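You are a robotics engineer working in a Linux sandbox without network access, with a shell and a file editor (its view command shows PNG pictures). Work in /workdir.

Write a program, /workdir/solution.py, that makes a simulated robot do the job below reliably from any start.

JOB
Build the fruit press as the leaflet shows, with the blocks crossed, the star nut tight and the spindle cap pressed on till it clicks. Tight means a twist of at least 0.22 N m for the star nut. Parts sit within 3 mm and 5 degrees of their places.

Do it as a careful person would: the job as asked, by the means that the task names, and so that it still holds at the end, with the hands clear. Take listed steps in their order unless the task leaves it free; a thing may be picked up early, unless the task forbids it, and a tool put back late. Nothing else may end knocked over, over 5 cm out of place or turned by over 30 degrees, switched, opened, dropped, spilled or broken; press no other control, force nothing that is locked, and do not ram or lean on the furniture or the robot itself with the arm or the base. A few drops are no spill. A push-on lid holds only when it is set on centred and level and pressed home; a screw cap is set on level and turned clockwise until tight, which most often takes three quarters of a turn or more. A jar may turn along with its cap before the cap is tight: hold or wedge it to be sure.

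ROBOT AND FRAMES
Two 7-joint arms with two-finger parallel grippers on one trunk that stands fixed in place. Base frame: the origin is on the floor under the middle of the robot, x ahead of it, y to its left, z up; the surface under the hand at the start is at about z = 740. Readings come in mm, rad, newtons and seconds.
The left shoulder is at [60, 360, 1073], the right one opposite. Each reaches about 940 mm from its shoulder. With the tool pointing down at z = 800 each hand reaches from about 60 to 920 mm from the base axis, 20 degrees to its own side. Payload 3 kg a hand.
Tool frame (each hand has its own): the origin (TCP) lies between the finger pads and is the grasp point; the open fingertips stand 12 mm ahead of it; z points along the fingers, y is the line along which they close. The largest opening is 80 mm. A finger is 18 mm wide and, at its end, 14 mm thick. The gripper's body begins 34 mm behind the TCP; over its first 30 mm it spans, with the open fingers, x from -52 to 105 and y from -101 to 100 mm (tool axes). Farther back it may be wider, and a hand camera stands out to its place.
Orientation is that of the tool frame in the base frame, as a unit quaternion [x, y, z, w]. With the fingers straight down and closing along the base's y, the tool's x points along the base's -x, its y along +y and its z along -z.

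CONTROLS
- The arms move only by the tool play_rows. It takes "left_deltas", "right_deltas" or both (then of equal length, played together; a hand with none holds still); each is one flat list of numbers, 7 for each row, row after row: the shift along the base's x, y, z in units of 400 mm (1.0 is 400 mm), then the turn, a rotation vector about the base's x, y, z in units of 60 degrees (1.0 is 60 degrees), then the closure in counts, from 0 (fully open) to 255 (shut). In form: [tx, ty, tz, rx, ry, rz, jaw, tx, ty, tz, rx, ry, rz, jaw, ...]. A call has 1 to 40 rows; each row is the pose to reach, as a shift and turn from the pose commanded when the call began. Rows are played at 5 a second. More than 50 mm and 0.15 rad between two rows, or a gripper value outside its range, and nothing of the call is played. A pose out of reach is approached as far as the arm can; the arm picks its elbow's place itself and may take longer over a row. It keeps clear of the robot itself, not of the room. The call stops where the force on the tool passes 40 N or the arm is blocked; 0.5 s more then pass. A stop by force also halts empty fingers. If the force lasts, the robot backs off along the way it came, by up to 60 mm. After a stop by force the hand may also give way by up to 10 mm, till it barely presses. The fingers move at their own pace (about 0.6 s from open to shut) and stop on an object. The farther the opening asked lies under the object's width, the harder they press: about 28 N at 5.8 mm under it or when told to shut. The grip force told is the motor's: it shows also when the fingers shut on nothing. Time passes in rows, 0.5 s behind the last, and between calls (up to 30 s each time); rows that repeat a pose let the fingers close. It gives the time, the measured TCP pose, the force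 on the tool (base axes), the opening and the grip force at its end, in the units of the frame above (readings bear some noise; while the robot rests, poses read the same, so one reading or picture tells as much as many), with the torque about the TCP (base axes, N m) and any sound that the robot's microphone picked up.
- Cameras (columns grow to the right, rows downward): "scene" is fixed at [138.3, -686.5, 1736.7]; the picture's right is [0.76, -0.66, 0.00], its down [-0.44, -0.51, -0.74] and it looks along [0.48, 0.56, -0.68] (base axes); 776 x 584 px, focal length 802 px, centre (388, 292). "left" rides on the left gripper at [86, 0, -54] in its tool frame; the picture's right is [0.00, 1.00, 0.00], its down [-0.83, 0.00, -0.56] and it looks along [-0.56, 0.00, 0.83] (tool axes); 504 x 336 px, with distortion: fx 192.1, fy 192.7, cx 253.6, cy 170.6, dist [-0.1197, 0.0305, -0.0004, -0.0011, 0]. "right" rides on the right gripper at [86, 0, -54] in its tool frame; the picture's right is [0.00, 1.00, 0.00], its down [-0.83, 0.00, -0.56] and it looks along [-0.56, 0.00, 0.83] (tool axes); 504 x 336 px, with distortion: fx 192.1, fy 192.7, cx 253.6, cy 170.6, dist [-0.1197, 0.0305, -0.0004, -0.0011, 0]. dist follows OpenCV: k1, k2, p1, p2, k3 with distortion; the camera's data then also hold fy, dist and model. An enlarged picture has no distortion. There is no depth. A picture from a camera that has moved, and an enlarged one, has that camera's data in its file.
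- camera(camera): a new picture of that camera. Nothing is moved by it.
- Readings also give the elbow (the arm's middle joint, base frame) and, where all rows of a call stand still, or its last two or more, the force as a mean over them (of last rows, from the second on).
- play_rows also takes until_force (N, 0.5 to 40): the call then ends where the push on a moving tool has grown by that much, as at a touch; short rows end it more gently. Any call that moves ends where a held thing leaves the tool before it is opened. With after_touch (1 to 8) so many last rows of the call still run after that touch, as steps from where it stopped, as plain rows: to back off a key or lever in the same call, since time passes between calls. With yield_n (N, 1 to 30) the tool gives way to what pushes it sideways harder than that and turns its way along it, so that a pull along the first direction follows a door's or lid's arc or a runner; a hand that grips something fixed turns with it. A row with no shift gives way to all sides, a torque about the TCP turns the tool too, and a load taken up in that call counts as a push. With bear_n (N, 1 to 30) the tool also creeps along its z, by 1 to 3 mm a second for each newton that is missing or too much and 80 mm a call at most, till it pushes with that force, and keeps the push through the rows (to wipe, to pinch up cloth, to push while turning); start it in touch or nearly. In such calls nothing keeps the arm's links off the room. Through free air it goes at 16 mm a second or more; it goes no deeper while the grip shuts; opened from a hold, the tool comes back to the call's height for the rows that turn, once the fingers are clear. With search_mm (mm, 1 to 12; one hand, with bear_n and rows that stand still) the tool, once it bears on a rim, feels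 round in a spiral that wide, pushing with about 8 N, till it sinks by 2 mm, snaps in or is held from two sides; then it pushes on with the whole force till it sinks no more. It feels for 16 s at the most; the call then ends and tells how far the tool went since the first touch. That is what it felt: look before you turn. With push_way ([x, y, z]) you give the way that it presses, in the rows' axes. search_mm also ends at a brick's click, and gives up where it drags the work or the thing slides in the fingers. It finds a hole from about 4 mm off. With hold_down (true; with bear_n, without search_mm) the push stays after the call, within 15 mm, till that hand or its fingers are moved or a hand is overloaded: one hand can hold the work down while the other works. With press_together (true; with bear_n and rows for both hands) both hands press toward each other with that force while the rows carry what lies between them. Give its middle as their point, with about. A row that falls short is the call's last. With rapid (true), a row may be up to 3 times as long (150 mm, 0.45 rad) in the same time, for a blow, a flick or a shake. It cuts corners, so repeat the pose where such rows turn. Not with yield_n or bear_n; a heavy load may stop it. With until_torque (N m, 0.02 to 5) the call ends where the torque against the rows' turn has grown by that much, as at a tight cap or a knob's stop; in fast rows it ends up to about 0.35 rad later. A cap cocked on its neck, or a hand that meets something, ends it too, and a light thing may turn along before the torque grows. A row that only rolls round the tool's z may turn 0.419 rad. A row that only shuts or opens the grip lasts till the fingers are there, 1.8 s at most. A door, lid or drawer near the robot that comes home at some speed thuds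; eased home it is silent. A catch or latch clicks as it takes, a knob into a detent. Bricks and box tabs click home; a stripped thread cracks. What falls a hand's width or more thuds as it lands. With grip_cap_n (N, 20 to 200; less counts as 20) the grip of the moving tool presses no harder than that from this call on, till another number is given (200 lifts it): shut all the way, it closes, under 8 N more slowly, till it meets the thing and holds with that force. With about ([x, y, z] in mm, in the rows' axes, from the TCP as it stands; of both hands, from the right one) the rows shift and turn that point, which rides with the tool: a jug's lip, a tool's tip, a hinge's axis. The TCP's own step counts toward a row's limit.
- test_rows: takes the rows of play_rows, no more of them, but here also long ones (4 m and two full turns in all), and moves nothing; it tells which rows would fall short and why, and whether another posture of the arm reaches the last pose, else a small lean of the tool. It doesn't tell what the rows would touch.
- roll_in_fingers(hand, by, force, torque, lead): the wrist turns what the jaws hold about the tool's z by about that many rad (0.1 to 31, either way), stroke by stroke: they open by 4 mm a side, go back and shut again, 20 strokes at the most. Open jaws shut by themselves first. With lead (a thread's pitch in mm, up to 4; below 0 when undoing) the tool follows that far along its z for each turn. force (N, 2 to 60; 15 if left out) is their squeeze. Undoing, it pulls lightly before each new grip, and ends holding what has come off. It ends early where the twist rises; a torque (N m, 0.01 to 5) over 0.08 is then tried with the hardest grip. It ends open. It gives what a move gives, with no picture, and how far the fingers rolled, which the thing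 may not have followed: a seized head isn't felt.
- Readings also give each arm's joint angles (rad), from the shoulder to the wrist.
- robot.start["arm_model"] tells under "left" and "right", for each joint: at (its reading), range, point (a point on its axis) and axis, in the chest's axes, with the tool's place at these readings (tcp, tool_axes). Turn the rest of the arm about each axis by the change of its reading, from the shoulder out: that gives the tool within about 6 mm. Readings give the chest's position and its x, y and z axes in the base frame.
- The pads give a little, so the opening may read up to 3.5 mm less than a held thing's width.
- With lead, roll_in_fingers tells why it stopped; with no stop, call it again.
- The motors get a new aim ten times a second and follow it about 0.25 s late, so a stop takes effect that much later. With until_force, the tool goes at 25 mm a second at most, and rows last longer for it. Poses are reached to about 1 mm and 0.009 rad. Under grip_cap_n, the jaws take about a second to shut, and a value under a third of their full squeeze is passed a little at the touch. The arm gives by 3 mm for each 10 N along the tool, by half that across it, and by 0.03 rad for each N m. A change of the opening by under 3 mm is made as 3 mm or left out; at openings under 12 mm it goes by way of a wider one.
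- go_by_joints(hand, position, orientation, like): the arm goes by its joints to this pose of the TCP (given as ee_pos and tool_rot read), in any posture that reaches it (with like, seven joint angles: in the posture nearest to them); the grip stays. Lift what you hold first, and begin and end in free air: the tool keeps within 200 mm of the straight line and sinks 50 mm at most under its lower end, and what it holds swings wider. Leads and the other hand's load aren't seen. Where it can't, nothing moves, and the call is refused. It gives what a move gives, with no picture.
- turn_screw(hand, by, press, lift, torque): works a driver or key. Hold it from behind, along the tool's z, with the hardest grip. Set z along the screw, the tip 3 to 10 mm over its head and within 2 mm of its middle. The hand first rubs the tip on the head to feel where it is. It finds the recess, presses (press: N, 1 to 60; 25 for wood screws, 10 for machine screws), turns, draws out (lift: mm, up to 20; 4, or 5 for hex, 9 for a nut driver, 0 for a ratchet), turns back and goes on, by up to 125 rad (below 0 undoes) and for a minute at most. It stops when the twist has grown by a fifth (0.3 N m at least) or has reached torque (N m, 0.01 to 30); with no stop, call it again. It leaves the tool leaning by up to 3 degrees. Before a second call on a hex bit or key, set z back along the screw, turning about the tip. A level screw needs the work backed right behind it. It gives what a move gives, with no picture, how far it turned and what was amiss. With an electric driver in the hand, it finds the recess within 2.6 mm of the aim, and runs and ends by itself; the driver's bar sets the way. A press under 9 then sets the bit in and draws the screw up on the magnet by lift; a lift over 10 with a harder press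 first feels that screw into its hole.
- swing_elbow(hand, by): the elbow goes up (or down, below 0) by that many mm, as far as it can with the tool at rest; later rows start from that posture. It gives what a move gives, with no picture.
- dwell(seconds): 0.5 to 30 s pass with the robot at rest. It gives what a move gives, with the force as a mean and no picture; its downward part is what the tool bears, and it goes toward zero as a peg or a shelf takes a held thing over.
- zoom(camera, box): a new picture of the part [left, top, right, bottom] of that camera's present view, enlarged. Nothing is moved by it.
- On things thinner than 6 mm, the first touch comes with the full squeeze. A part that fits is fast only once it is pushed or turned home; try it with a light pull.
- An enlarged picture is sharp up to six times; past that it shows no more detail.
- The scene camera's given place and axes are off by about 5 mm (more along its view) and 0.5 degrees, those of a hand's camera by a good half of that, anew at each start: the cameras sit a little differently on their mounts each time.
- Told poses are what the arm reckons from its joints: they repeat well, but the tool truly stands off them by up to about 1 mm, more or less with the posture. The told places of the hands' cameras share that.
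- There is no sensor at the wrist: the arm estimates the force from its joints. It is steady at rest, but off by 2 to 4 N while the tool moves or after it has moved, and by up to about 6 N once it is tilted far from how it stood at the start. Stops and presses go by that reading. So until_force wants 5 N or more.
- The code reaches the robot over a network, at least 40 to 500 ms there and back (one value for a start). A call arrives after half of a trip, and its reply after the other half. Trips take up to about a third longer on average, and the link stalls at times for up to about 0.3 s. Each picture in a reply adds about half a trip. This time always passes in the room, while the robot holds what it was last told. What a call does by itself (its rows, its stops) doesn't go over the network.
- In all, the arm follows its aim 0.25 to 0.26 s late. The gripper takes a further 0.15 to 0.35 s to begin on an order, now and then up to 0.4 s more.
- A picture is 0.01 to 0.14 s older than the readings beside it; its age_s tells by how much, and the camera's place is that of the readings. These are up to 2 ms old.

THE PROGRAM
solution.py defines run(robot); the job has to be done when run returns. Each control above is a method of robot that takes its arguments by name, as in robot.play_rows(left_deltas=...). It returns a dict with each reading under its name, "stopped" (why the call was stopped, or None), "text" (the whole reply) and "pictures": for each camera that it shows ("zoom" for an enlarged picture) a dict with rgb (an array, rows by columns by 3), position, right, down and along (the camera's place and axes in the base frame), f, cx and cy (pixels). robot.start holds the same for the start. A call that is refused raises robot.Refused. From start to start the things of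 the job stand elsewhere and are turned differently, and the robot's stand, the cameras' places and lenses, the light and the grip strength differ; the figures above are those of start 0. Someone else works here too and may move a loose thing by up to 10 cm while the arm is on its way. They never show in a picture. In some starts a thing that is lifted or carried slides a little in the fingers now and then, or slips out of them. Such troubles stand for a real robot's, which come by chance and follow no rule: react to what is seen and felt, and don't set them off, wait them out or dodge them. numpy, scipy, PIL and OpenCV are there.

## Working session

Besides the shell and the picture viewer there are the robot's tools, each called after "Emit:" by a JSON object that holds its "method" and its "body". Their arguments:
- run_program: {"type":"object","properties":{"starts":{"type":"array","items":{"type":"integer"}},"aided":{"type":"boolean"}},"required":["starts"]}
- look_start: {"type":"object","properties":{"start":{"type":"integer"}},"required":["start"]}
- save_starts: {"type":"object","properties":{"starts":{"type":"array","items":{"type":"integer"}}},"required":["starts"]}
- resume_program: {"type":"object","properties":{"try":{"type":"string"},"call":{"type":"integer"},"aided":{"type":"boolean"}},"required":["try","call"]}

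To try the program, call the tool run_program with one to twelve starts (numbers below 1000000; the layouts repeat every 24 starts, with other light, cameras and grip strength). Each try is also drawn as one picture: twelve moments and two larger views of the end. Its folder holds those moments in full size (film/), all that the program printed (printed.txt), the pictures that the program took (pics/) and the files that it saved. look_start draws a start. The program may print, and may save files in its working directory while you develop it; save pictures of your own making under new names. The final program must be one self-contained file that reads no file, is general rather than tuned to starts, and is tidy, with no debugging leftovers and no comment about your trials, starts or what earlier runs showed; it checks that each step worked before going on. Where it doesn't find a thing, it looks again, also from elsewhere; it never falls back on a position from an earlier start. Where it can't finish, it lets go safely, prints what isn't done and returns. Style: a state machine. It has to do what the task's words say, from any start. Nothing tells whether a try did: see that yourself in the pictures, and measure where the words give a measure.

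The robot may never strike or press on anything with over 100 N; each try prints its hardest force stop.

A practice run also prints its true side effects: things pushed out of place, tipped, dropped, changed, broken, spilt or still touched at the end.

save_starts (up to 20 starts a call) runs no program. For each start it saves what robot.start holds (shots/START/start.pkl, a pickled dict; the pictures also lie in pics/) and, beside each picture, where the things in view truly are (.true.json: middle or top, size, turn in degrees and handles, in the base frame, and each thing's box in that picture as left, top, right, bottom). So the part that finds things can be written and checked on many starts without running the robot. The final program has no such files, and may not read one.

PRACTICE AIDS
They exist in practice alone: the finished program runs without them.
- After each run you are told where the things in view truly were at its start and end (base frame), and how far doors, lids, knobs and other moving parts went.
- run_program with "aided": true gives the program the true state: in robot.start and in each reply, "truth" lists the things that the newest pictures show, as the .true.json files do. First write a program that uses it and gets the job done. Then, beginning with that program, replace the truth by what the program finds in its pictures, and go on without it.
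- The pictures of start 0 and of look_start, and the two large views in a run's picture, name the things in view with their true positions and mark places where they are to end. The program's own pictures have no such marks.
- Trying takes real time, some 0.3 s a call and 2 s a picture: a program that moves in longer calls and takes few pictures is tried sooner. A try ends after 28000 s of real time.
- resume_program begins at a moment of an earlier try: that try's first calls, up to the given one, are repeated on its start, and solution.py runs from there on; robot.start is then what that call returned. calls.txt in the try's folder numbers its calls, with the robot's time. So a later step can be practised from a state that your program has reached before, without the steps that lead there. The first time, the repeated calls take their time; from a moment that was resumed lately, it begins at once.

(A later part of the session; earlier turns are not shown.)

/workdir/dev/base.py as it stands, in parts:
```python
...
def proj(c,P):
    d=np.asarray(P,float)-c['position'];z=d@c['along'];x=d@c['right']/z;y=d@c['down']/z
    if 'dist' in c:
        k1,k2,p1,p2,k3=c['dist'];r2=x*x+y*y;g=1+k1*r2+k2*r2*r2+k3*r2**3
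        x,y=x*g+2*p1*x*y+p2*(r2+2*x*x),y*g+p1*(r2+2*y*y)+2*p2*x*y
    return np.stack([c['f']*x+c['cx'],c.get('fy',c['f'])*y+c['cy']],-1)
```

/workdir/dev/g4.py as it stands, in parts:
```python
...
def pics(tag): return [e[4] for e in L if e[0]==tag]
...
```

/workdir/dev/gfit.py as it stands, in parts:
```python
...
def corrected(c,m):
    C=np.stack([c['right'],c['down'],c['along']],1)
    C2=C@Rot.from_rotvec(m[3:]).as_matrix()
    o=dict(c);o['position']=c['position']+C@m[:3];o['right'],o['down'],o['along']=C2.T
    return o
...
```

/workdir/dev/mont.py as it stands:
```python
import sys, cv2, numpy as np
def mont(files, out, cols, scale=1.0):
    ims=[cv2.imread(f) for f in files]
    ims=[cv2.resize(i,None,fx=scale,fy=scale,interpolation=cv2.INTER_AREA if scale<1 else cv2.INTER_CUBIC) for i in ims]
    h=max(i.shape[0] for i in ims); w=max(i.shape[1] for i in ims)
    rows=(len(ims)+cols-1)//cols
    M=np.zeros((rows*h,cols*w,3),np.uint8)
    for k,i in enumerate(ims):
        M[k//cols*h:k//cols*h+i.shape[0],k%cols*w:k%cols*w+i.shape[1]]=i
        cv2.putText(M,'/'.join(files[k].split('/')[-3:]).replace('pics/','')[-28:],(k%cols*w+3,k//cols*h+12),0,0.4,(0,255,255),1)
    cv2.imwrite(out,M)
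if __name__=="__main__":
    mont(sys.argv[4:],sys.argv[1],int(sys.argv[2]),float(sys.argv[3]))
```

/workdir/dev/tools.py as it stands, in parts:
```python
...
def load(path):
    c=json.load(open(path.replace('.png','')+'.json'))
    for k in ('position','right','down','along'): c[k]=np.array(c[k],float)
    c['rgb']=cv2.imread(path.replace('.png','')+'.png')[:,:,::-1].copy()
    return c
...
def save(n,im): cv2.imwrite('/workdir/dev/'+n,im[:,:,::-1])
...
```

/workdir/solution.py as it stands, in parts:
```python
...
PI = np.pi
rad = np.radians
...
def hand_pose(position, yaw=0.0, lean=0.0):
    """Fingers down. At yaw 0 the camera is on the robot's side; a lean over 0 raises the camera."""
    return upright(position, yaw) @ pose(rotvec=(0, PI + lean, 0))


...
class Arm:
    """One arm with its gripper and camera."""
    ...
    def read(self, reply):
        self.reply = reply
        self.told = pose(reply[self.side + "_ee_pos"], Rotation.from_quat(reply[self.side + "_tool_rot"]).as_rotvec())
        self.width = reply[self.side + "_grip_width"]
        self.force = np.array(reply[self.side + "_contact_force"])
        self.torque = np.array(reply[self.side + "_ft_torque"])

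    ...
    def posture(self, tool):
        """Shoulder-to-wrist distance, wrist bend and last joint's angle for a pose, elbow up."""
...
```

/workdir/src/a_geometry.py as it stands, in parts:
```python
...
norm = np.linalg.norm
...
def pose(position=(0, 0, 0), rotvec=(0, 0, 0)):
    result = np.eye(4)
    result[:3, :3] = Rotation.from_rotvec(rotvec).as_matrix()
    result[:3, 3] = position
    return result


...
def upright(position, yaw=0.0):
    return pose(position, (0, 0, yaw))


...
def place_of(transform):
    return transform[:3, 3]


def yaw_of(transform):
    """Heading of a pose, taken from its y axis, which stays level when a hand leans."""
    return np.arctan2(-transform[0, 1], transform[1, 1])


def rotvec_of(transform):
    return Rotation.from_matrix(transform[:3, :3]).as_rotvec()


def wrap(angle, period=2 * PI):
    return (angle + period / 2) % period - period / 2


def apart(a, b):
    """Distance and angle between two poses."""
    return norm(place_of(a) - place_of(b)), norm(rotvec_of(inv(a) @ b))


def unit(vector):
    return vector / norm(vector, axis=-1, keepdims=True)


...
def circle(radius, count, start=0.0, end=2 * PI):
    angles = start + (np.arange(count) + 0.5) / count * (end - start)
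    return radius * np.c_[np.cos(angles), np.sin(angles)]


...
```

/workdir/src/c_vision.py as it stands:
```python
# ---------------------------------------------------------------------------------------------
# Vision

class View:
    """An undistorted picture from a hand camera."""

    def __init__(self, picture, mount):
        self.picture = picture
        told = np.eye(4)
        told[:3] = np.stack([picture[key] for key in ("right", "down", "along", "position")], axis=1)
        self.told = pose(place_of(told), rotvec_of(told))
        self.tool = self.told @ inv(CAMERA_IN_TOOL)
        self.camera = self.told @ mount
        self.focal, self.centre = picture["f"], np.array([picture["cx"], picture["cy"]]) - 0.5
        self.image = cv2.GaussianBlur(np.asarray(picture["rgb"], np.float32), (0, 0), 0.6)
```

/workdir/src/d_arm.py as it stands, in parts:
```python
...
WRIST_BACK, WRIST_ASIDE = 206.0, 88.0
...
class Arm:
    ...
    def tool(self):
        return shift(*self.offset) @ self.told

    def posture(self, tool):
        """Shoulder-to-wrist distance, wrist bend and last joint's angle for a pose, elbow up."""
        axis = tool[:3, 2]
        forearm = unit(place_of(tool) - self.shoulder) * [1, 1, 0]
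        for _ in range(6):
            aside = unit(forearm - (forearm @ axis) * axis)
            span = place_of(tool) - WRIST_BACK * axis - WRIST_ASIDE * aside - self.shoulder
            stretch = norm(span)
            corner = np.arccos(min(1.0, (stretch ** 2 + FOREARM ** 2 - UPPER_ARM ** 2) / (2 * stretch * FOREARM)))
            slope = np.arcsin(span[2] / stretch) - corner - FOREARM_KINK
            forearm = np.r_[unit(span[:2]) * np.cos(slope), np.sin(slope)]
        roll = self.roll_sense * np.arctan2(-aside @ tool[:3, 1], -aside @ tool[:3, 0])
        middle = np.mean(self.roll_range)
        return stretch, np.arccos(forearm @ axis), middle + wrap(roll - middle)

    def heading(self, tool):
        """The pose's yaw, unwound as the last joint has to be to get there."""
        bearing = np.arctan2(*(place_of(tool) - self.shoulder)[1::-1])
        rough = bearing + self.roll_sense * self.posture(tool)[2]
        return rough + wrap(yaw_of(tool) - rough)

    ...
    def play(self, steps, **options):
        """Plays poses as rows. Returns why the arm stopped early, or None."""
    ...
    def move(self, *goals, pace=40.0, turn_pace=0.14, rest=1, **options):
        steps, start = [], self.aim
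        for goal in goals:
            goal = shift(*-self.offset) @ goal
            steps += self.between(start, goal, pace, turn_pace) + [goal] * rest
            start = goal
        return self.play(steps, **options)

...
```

View /workdir/dev/m.png

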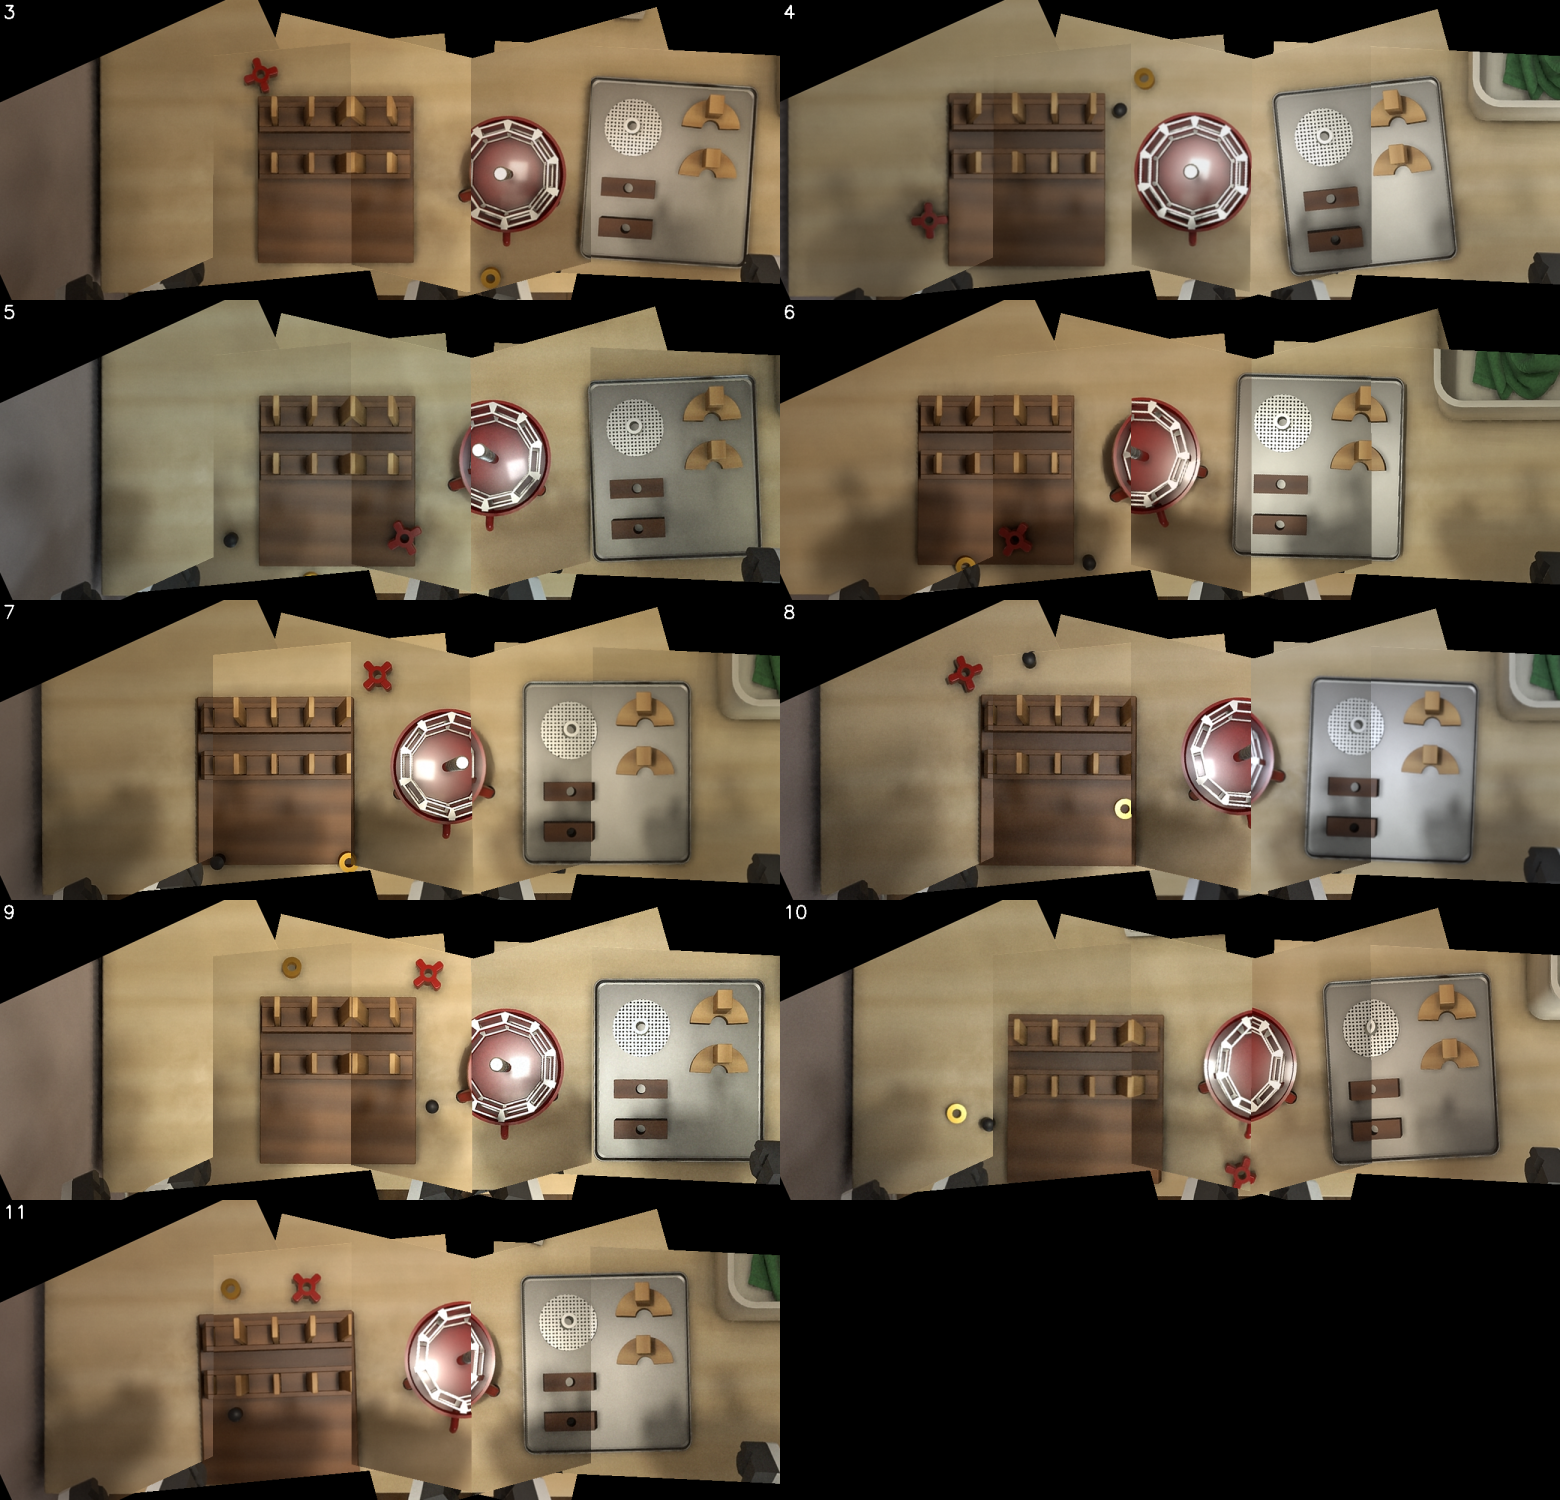

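```bash
cd /workdir/dev; export OMP_NUM_THREADS=1 OPENBLAS_NUM_THREADS=1; cat > g6.py <<'EOF'
from g4 import *
cl,cr=pickle.load(open('g4.pkl','rb'))
C=[corrected(c,cl) for c in pics('stave')]
ims=[cv2.resize((255*(c['rgb']/255.)**.6).astype(np.uint8),None,fx=1.5,fy=1.5,interpolation=cv2.INTER_CUBIC) for c in C]
for c,im in zip(C,ims):
  for z,col in ((770,(255,0,0)),(775,(0,255,0)),(780,(0,128,255))):
    for x in (745-23,745-15,745+15,745+23):
        uv=proj(c,[(x,y,z) for y in (350,360,370)])*1.5
        for u,v in uv: cv2.circle(im,(int(u),int(v)),1,col,-1)
save('m.png',np.vstack([np.hstack(ims[:2]),np.hstack(ims[2:])]))
EOF
python3 g6.py
```

```text
(no output)
```

View /workdir/dev/m.png

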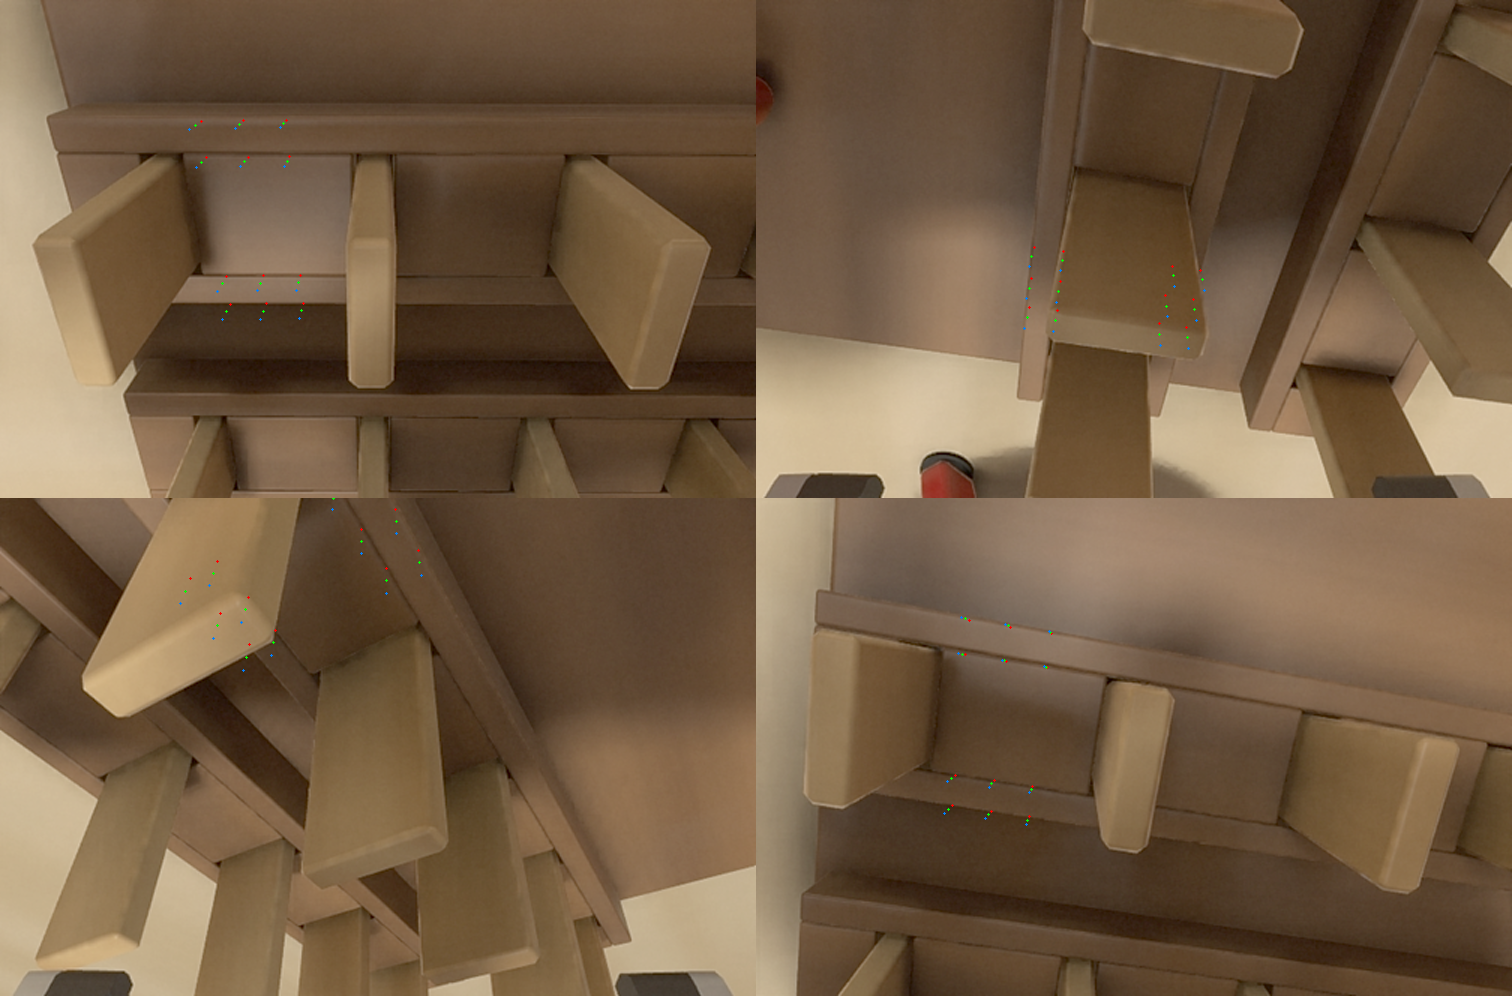

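```bash
cd /workdir; export OMP_NUM_THREADS=1 OPENBLAS_NUM_THREADS=1; cat > dev/v2.py <<'EOF'
import pickle,sys
exec(open('/workdir/solution.py').read())
class Rb: pass
r=Rb();r.start=pickle.load(open(f'/workdir/shots/0/start.pkl','rb'))
a=Arm(r,'left')
def slack(T):
    s,b,q=a.posture(T);return min((719-s),(q+3.648)*100,(2.077-q)*100,(b-.1)*300)
for lean in (40,35,-40):
  for fx,fy in ((620,-50),(620,-10),(640,-10),(620,60),(620,150)):
    out=[]
    for fyaw in range(0,36,6):
        w=[]
        for k in range(10):
            an=rad(fyaw+36*k);p=np.array([fx+56.67*np.cos(an),fy+56.67*np.sin(an),0])
            w.append(max(min(slack(hand_pose(p+[0,0,z],an+sg*PI/2,rad(lean))) for z in (877,975)) for sg in (1,-1)))
        out.append(int(min(w)))
    print(lean,fx,fy,out)
for lean in (40,-40):
  print(lean,[(y,int(slack(hand_pose((620,-10,975),rad(y-33),rad(lean))))) for y in range(-180,180,15)])
for y in (140,340,540):
  print([np.round(a.posture(hand_pose((x,y,z),rad(yw),rad(l))),2) for x,z in ((820,827),(715,900)) for yw,l in ((180,40),(0,-40))])
EOF
python3 dev/v2.py
```

```text
40 620 -50 [34, 35, 37, 41, 37, 34]
40 620 -10 [26, 25, 21, 24, 23, 21]
40 640 -10 [32, 32, 31, 34, 35, 32]
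40 620 60 [17, 25, 21, 14, 8, 10]
40 620 150 [42, 39, 37, 37, 38, 41]
35 620 -50 [0, -12, -23, -15, 1, 9]
35 620 -10 [11, 2, -2, 2, -7, 18]
35 640 -10 [7, -3, -14, -20, -10, 11]
35 620 60 [28, 21, 22, 28, 26, 28]
35 620 150 [56, 54, 53, 53, 55, 59]
-40 620 -50 [0, -19, -4, -4, 2, -18]
-40 620 -10 [-27, 3, 9, 12, -16, -5]
-40 640 -10 [-26, 2, -8, 3, -1, -19]
-40 620 60 [1, 0, 1, 8, 8, 4]
-40 620 150 [42, 37, 29, 31, 30, 38]
40 [(-180, 79), (-165, 40), (-150, 77), (-135, 145), (-120, 170), (-105, 141), (-90, 109), (-75, 75), (-60, 43), (-45, 14), (-30, -7), (-15, -21), (0, -26), (15, -20), (30, -5), (45, 16), (60, 45), (75, 77), (90, 100), (105, 88), (120, 75), (135, 62), (150, 50), (165, 41)]
-40 [(-180, -26), (-165, -20), (-150, -5), (-135, 16), (-120, 45), (-105, 77), (-90, 111), (-75, 143), (-60, 171), (-45, 140), (-30, 73), (-15, 41), (0, 42), (15, 9), (30, 50), (45, 37), (60, 24), (75, 12), (90, 0), (105, -12), (120, -26), (135, -14), (150, -7), (165, -21)]
[array([ 6.729e+02,  2.800e-01, -1.150e+00]), array([6.729e+02, 2.800e-01, 1.990e+00]), array([ 5.8957e+02,  2.4000e-01, -8.3000e-01]), array([5.8957e+02, 2.4000e-01, 2.3200e+00])]
[array([ 6.9544e+02,  3.8000e-01, -9.0000e-02]), array([ 6.9544e+02,  3.8000e-01, -3.2300e+00]), array([ 5.9154e+02,  1.9000e-01, -3.0000e-02]), array([ 5.9154e+02,  1.9000e-01, -3.1800e+00])]
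[array([6.8091e+02, 3.1000e-01, 8.9000e-01]), array([ 6.8091e+02,  3.1000e-01, -2.2500e+00]), array([5.9438e+02, 2.4000e-01, 5.8000e-01]), array([ 5.9438e+02,  2.4000e-01, -2.5600e+00])]
```

```bash
cd /workdir; python3 - <<'EOF'
import re
s=open('src/d_arm.py').read()
a=s.index('    def posture(self, tool):');b=s.index('    def heading(self')
s=s[:a]+'''    def posture(self, tool):
        """Shoulder-to-wrist distance and last joint's angle for a pose, with the forearm unrolled."""
        axis, ray = tool[:3, 2], place_of(tool) - self.shoulder
        aside = unit(ray - (ray @ axis) * axis)
        stretch = norm(ray - WRIST_BACK * axis - WRIST_ASIDE * aside)
        roll = self.roll_sense * np.arctan2(-aside @ tool[:3, 1], -aside @ tool[:3, 0])
        middle = np.mean(self.roll_range)
        return stretch, middle + wrap(roll - middle)

'''+s[b:].replace('self.posture(tool)[2]','self.posture(tool)[1]')
open('src/d_arm.py','w').write(s)
EOF
cat > dev/x2.py <<'EOF'
def run(robot):
    L=Arm(robot,'left');R=Arm(robot,'right')
    def park(a): return hand_pose((430,a.roll_sense*520,1060),a.roll_sense*rad(-60),0)
    R.go(park(R))
    def go(p,yaw,lean):
        T=hand_pose(p,rad(yaw),rad(lean));t=L.reply['t'];s=L.move(T);d,a=apart(L.told,T)
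        print(p,yaw,lean,s,'%.1f %.3f'%(d,a),'%.0f %.2f'%L.posture(T),np.round(L.reply['left_joint angles'],2),'%.1f'%(L.reply['t']-t),int(L.reply['left_elbow'][2]))
    for y in range(-33,-230,-24): go((620,-10,975),y,38)
    for p in ((820,140,900),(820,140,860),(820,340,860),(820,540,860),(715,540,900),(715,140,900),(715,140,980)): go(p,-180,38)
    for y in (-150,-90,0,30,50,70): go((620,-10,975),y,38)
    for y in range(-33,-130,-30): go((620,-10,975),y,-38)
    for y in range(-33,70,30): go((620,-10,975),y,-38)
    for p in ((820,140,900),(820,140,860),(820,540,860),(715,540,900),(715,140,900)): go(p,0,-38)
EOF
cat src/a_geometry.py src/c_vision.py src/d_arm.py dev/x2.py > solution.py
```

```text
(no output)
```

Emit:
{"method": "run_program", "body": {"starts": [3]}}

```text
start 3: the program ran to its end; ended at 66 s after 36 calls; force stops 0; side effects: none; picture: runs/010_start3/film.png
truly, at the start (base frame, mm): fruit press frame middle [726.0, -51.0, 833.0], turned -92.0 degrees; press stave middle [820.0, 340.0, 790.0], turned 0.0 degrees; press stave middle [820.0, 290.0, 790.0], turned 0.0 degrees; press stave middle [820.0, 240.0, 790.0], turned 0.0 degrees; press stave middle [820.0, 190.0, 790.0], turned 0.0 degrees; press stave middle [820.0, 140.0, 790.0], turned 0.0 degrees; press stave middle [745.0, 340.0, 790.0], turned 0.0 degrees; press stave middle [745.0, 290.0, 790.0], turned 0.0 degrees; press stave middle [745.0, 240.0, 790.0], turned 0.0 degrees; press stave middle [745.0, 190.0, 790.0], turned 0.0 degrees; press stave middle [745.0, 140.0, 790.0], turned 0.0 degrees; drain plate middle [809.0, -257.0, 753.0], turned -94.0 degrees; half plate middle [831.0, -385.0, 767.0], turned -94.0 degrees; press block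 middle [710.0, -251.0, 753.0], turned -94.0 degrees; half plate middle [751.0, -380.0, 767.0], turned -94.0 degrees; press block middle [645.0, -247.0, 753.0], turned -94.0 degrees
truly, at the end (base frame, mm): fruit press frame middle [726.0, -51.0, 833.0], turned -92.0 degrees; press stave middle [820.0, 340.0, 790.0], turned 0.0 degrees; press stave middle [820.0, 290.0, 790.0], turned 0.0 degrees; press stave middle [820.0, 240.0, 790.0], turned 0.0 degrees; press stave middle [820.0, 190.0, 790.0], turned 0.0 degrees; press stave middle [820.0, 140.0, 790.0], turned 0.0 degrees; press stave middle [745.0, 340.0, 790.0], turned 0.0 degrees; press stave middle [745.0, 290.0, 790.0], turned 0.0 degrees; press stave middle [745.0, 240.0, 790.0], turned 0.0 degrees; press stave middle [745.0, 190.0, 790.0], turned 0.0 degrees; press stave middle [745.0, 140.0, 790.0], turned 0.0 degrees; drain plate middle [809.0, -257.0, 753.0], turned -94.0 degrees; half plate middle [831.0, -385.0, 767.0], turned -94.0 degrees; press block middle [710.0, -251.0, 753.0], turned -94.0 degrees; half plate middle [751.0, -380.0, 767.0], turned -94.0 degrees; press block middle [645.0, -247.0, 753.0], turned -94.0 degrees
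07 -2.70 [ 0.37  0.85 -0.16  1.56 -0.63  0.12 -2.23] 1.3 1219
(820, 340, 860) -180 38 None 1.1 0.005 574 -3.10 [-0.09  0.78  0.03  1.71 -0.72 -0.02 -2.49] 2.1 1238
(820, 540, 860) -180 38 None 0.7 0.002 596 -3.51 [-0.68  0.92  0.45  1.61 -0.7   0.08 -2.96] 2.2 1206
(715, 540, 900) -180 38 None 0.8 0.004 490 -3.56 [-0.83  0.61  0.46  2.05 -0.76 -0.08 -2.88] 1.4 1290
(715, 140, 900) -180 38 None 0.6 0.004 503 -2.65 [ 0.82  0.6  -0.53  2.06 -0.22 -0.07 -2.46] 3.2 1294
(715, 140, 980) -180 38 None 1.2 0.005 500 -2.69 [ 0.83  0.42 -0.55  2.07 -0.27  0.09 -2.48] 1.4 1333
(620, -10, 975) -150 38 None 0.6 0.003 541 -1.86 [ 1.54  0.62 -0.96  1.91 -0.22  0.63 -1.71] 1.8 1302
(620, -10, 975) -90 38 None 1.2 0.006 675 -1.01 [ 1.26  0.99 -0.9   1.17  0.15  1.61 -1.09] 2.5 1205
(620, -10, 975) 0 38 fell short 0.6 1.103 715 0.64 [ 0.87  1.24 -0.76  0.44  0.33  2.13 -0.64] 1.5 1119
(620, -10, 975) 30 38 fell short 1.3 1.617 661 1.11 [ 0.87  1.24 -0.76  0.45  0.33  2.12 -0.64] 0.8 1119
(620, -10, 975) 50 38 fell short 2.8 1.954 615 1.39 [ 0.86  1.17 -0.61  0.55  0.2   2.08 -0.6 ] 0.8 1133
(620, -10, 975) 70 38 fell short 3.1 2.286 569 1.67 [ 0.84  1.19 -0.6   0.5   0.21  2.11 -0.58] 0.9 1127
(620, -10, 975) -33 -38 None 0.8 0.008 475 0.01 [ 1.12  0.39 -0.45  2.08  0.99  0.07 -0.79] 3.2 1336
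(620, -10, 975) -63 -38 None 0.6 0.006 489 -0.69 [ 0.78  0.34 -0.2   2.02  1.13  0.4  -1.47] 1.6 1344
(620, -10, 975) -93 -38 None 0.5 0.010 533 -1.23 [ 0.68  0.4  -0.23  1.87  0.99  0.85 -1.82] 1.6 1332
(620, -10, 975) -123 -38 None 1.0 0.005 599 -1.65 [ 0.57  0.55 -0.18  1.6   0.79  1.26 -2.09] 1.6 1300
(620, -10, 975) -33 -38 None 0.3 0.006 475 0.01 [ 1.09  0.39 -0.42  2.09  0.94  0.07 -0.75] 3.3 1337
(620, -10, 975) -3 -38 None 0.6 0.009 490 0.71 [ 1.7   0.73 -1.09  2.07  0.75  0.23  0.15] 1.6 1283
(620, -10, 975) 27 -38 None 0.5 0.001 535 1.24 [ 1.82  1.1  -1.35  1.9   0.69  0.69  0.81] 1.6 1199
(620, -10, 975) 57 -38 None 0.7 0.005 601 1.67 [ 1.7   1.26 -1.42  1.61  0.61  1.18  1.32] 1.6 1159
(820, 140, 900) 0 -38 None 0.5 0.006 602 0.42 [ 0.9   0.96 -0.69  1.56  0.89  0.24 -0.2 ] 2.6 1203
(820, 140, 860) 0 -38 None 0.5 0.006 607 0.44 [ 0.87  1.03 -0.64  1.52  0.94  0.19 -0.23] 1.2 1180
(820, 540, 860) 0 -38 None 0.5 0.004 596 -0.37 [ 0.01  0.85 -0.23  1.54  1.2   0.24 -1.2 ] 3.2 1221
(715, 540, 900) 0 -38 None 0.6 0.002 490 -0.41 [-0.08  0.52 -0.11  1.95  1.43  0.15 -1.54] 1.4 1307
(715, 140, 900) 0 -38 None 0.2 0.005 503 0.49 [ 1.08  0.72 -0.66  1.96  1.04  0.04 -0.37] 3.2 1266
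```

```bash
cd /workdir; head -12 runs/010_start3/printed.txt
```

```text
(620, -10, 975) -33 38 fell short 17.2 0.058 738 0.01 [ 0.51  1.09  0.18  0.56 -0.11  2.12  0.08] 5.1 1149
(620, -10, 975) -57 38 fell short 16.3 0.399 727 -0.46 [ 0.53  1.1   0.15  0.53 -0.13  2.14  0.01] 0.9 1142
(620, -10, 975) -81 38 None 0.4 0.004 693 -0.87 [ 0.8   0.88 -0.15  1.   -0.32  1.78 -0.72] 2.1 1212
(620, -10, 975) -105 38 None 0.7 0.003 643 -1.23 [ 0.83  0.66 -0.12  1.38 -0.52  1.44 -0.95] 1.4 1271
(620, -10, 975) -129 38 None 1.3 0.005 587 -1.56 [ 0.81  0.51 -0.09  1.66 -0.7   1.12 -1.16] 1.4 1309
(620, -10, 975) -153 38 None 1.4 0.005 535 -1.90 [ 0.75  0.39 -0.08  1.88 -0.87  0.78 -1.36] 1.4 1334
(620, -10, 975) -177 38 None 1.3 0.002 496 -2.31 [ 0.65  0.33 -0.06  2.01 -1.    0.43 -1.64] 1.5 1345
(620, -10, 975) -201 38 None 0.7 0.006 478 -2.83 [ 0.48  0.34  0.03  2.08 -0.96  0.12 -2.07] 1.4 1343
(620, -10, 975) -225 38 None 0.9 0.005 477 -3.43 [-0.14  0.44  0.66  2.13 -0.66  0.04 -2.9 ] 1.4 1330
(820, 140, 900) -180 38 None 1.0 0.005 602 -2.72 [ 0.35  0.77 -0.12  1.6  -0.61  0.17 -2.28] 2.2 1242
(820, 140, 860) -180 38 None 0.3 0.004 607 -2.70 [ 0.37  0.85 -0.16  1.56 -0.63  0.12 -2.23] 1.3 1219
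(820, 340, 860) -180 38 None 1.1 0.005 574 -3.10 [-0.09  0.78  0.03  1.71 -0.72 -0.02 -2.49] 2.1 1238
```

```bash
cd /workdir; cat > dev/x2.py <<'EOF'
def run(robot):
    L=Arm(robot,'left');R=Arm(robot,'right')
    def park(a): return hand_pose((430,a.roll_sense*520,1060),a.roll_sense*rad(-60),0)
    R.go(park(R))
    def go(p,yaw,lean,raw=False):
        T=hand_pose(p,rad(yaw),rad(lean));t=L.reply['t']
        if raw: s=L.play([pose(place_of(T),rotvec_of(upright((0,0,0),wrap(rad(yaw)-yaw_of(L.aim))*k/3)@L.aim)) for k in (1,2,3)])
        else: s=L.move(T)
        d,a=apart(L.told,T)
        print(p,yaw,s,'%.1f %.3f'%(d,a),'%.0f %.2f'%L.posture(T),np.round(L.reply['left_joint angles'],2),'%.1f'%(L.reply['t']-t),int(L.reply['left_elbow'][2]))
    go((640,30,940+30),-210,38)
    for y in range(-222,-280,-12): go((640,30,970),y,38,True)
    for y in range(-260,-200,12): go((640,30,970),y,38,True)
    go((560,200,970),-90,38);go((560,200,970),60,38);go((640,30,970),60,38)
    for y in range(72,150,12): go((640,30,970),y,38,True)
EOF
cat src/a_geometry.py src/c_vision.py src/d_arm.py dev/x2.py > solution.py
```

```text
(no output)
```

Emit:
{"method": "run_program", "body": {"starts": [3]}}

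```text
start 3: the program ran to its end; ended at 42 s after 23 calls; force stops 0; side effects: none; picture: runs/011_start3/film.png
truly, at the start (base frame, mm): fruit press frame middle [726.0, -51.0, 833.0], turned -92.0 degrees; press stave middle [820.0, 340.0, 790.0], turned 0.0 degrees; press stave middle [820.0, 290.0, 790.0], turned 0.0 degrees; press stave middle [820.0, 240.0, 790.0], turned 0.0 degrees; press stave middle [820.0, 190.0, 790.0], turned 0.0 degrees; press stave middle [820.0, 140.0, 790.0], turned 0.0 degrees; press stave middle [745.0, 340.0, 790.0], turned 0.0 degrees; press stave middle [745.0, 290.0, 790.0], turned 0.0 degrees; press stave middle [745.0, 240.0, 790.0], turned 0.0 degrees; press stave middle [745.0, 190.0, 790.0], turned 0.0 degrees; press stave middle [745.0, 140.0, 790.0], turned 0.0 degrees; drain plate middle [809.0, -257.0, 753.0], turned -94.0 degrees; half plate middle [831.0, -385.0, 767.0], turned -94.0 degrees; press block middle [710.0, -251.0, 753.0], turned -94.0 degrees; half plate middle [751.0, -380.0, 767.0], turned -94.0 degrees; press block middle [645.0, -247.0, 753.0], turned -94.0 degrees
truly, at the end (base frame, mm): fruit press frame middle [726.0, -51.0, 833.0], turned -92.0 degrees; press stave middle [820.0, 340.0, 790.0], turned 0.0 degrees; press stave middle [820.0, 290.0, 790.0], turned 0.0 degrees; press stave middle [820.0, 240.0, 790.0], turned 0.0 degrees; press stave middle [820.0, 190.0, 790.0], turned 0.0 degrees; press stave middle [820.0, 140.0, 790.0], turned 0.0 degrees; press stave middle [745.0, 340.0, 790.0], turned 0.0 degrees; press stave middle [745.0, 290.0, 790.0], turned 0.0 degrees; press stave middle [745.0, 240.0, 790.0], turned 0.0 degrees; press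 stave middle [745.0, 190.0, 790.0], turned 0.0 degrees; press stave middle [745.0, 140.0, 790.0], turned 0.0 degrees; drain plate middle [809.0, -257.0, 753.0], turned -94.0 degrees; half plate middle [831.0, -385.0, 767.0], turned -94.0 degrees; press block middle [710.0, -251.0, 753.0], turned -94.0 degrees; half plate middle [751.0, -380.0, 767.0], turned -94.0 degrees; press block middle [645.0, -247.0, 753.0], turned -94.0 degrees
(640, 30, 970) -210 None 0.7 0.005 471 -3.15 [ 0.09  0.37  0.33  2.11 -0.9   0.03 -2.42] 9.6 1339
(640, 30, 970) -222 None 0.8 0.006 474 -3.45 [-0.26  0.47  0.7   2.12 -0.78  0.04 -2.82] 1.2 1326
(640, 30, 970) -234 None 0.9 0.005 480 -3.73 [-0.53  0.64  1.    2.1  -0.76  0.15 -3.15] 1.2 1299
(640, 30, 970) -246 None 0.6 0.004 492 2.31 [-0.67  0.83  1.17  2.06 -0.76  0.31 -3.44] 1.3 1263
(640, 30, 970) -258 None 0.4 0.006 509 2.09 [-0.74  1.05  1.31  1.99 -0.83  0.53 -3.65] 1.2 1211
(640, 30, 970) -270 None 0.2 0.021 530 1.90 [-0.76  1.72  1.69  1.87 -1.38  1.14 -3.65] 1.3 1035
(640, 30, 970) -260 None 1.2 0.023 512 2.06 [-0.8   1.6   1.61  1.93 -1.41  0.98 -3.43] 1.2 1066
(640, 30, 970) -248 None 1.1 0.019 495 2.27 [-0.81  1.45  1.52  1.99 -1.48  0.82 -3.14] 1.2 1107
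(640, 30, 970) -236 None 1.2 0.025 482 -3.77 [-0.8   1.36  1.49  2.02 -1.63  0.77 -2.79] 1.3 1132
(640, 30, 970) -224 None 1.2 0.022 474 -3.50 [-0.79  1.3   1.48  2.04 -1.76  0.8  -2.48] 1.3 1150
(640, 30, 970) -212 None 1.1 0.022 471 -3.20 [-0.77  1.23  1.48  2.05 -1.85  0.87 -2.18] 1.2 1170
(560, 200, 970) -90 None 0.7 0.022 500 -1.21 [-0.68  0.96  1.49  1.96 -1.26  1.91 -0.38] 4.0 1250
(560, 200, 970) 60 stopped in row 19 (left hand): the arm was blocked (forearm on something outside); the commanded pose is now the measured one 0.8 0.250 487 1.28 [-1.05  0.95  1.4   1.99 -0.34  1.29  1.35] 4.3 1245
(640, 30, 970) 60 None 1.3 0.004 596 1.47 [-0.55  1.03  1.23  1.66 -0.32  1.07  1.66] 1.9 1213
(640, 30, 970) 72 None 0.5 0.006 569 1.64 [-0.61  0.96  1.22  1.79 -0.28  0.87  1.82] 1.2 1232
(640, 30, 970) 84 None 1.0 0.005 542 1.81 [-0.6   0.82  1.15  1.91 -0.14  0.65  1.9 ] 1.2 1263
(640, 30, 970) 96 None 0.5 0.007 519 1.99 [-0.56  0.69  1.08  2.01  0.01  0.45  1.98] 1.4 1292
(640, 30, 970) 108 None 0.5 0.004 500 2.20 [-0.45  0.56  0.98  2.08  0.2   0.29  2.05] 1.4 1315
(640, 30, 970) 120 None 0.2 0.007 486 -3.85 [-0.23  0.44  0.79  2.12  0.45  0.16  2.09] 1.2 1334
(640, 30, 970) 132 None 1.6 0.005 476 -3.59 [0.22 0.35 0.38 2.12 0.77 0.08 2.09] 1.4 1344
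(640, 30, 970) 144 None 0.9 0.004 472 -3.30 [ 1.02  0.38 -0.42  2.07  1.16  0.13  2.08] 2.0 1338
```

View /workdir/runs/011_start3/film.png

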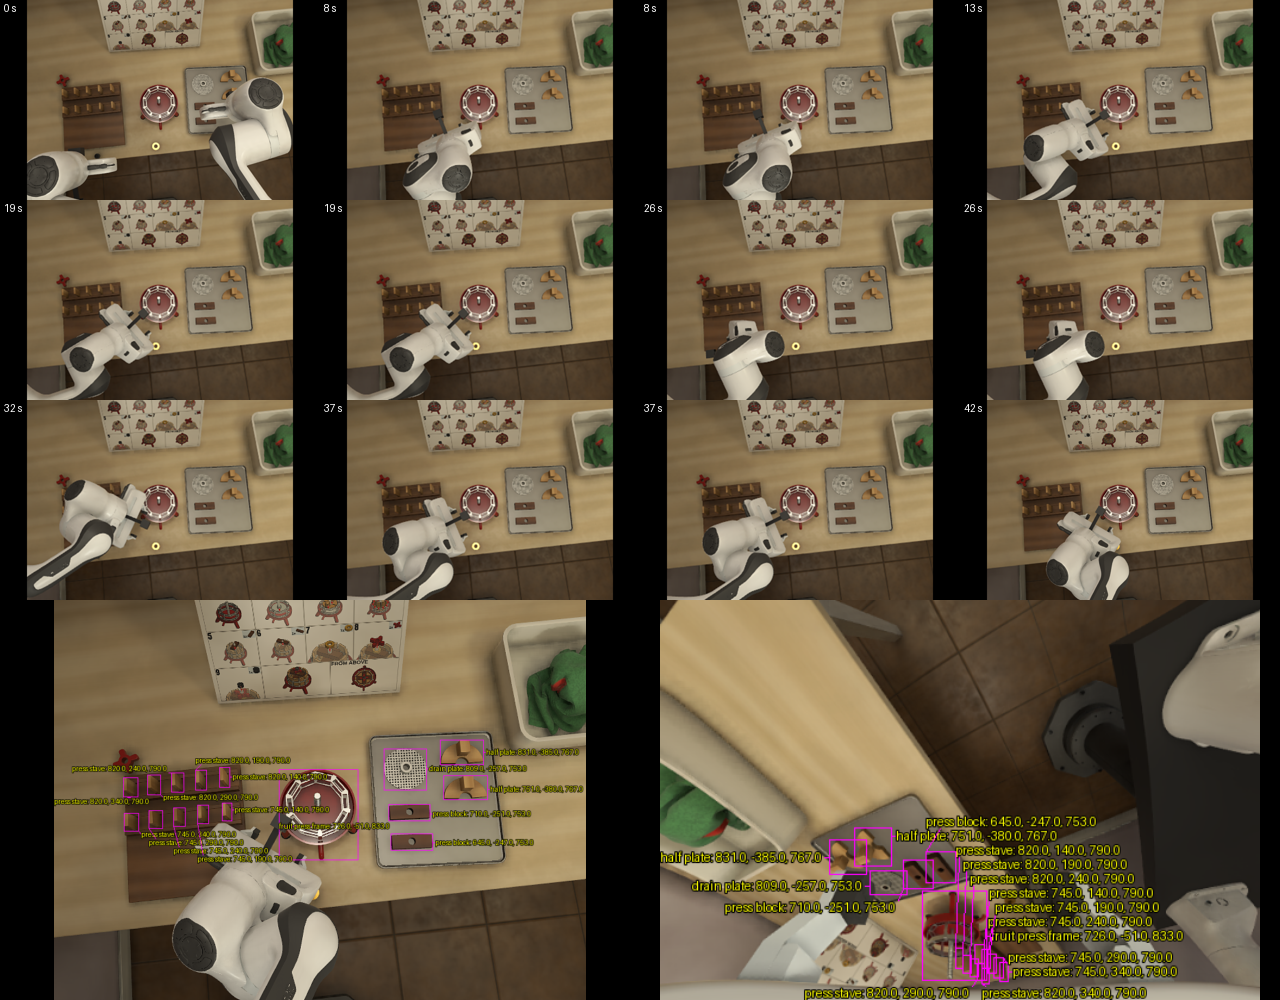

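```bash
cd /workdir; python3 dev/mont.py dev/m.png 4 0.8 $(for s in 0 1 2 3 4 5 6 7 8 9 10 11; do echo shots/$s/pics/000_left.png; done); ls dev/m.png
```

```text
dev/m.png
```

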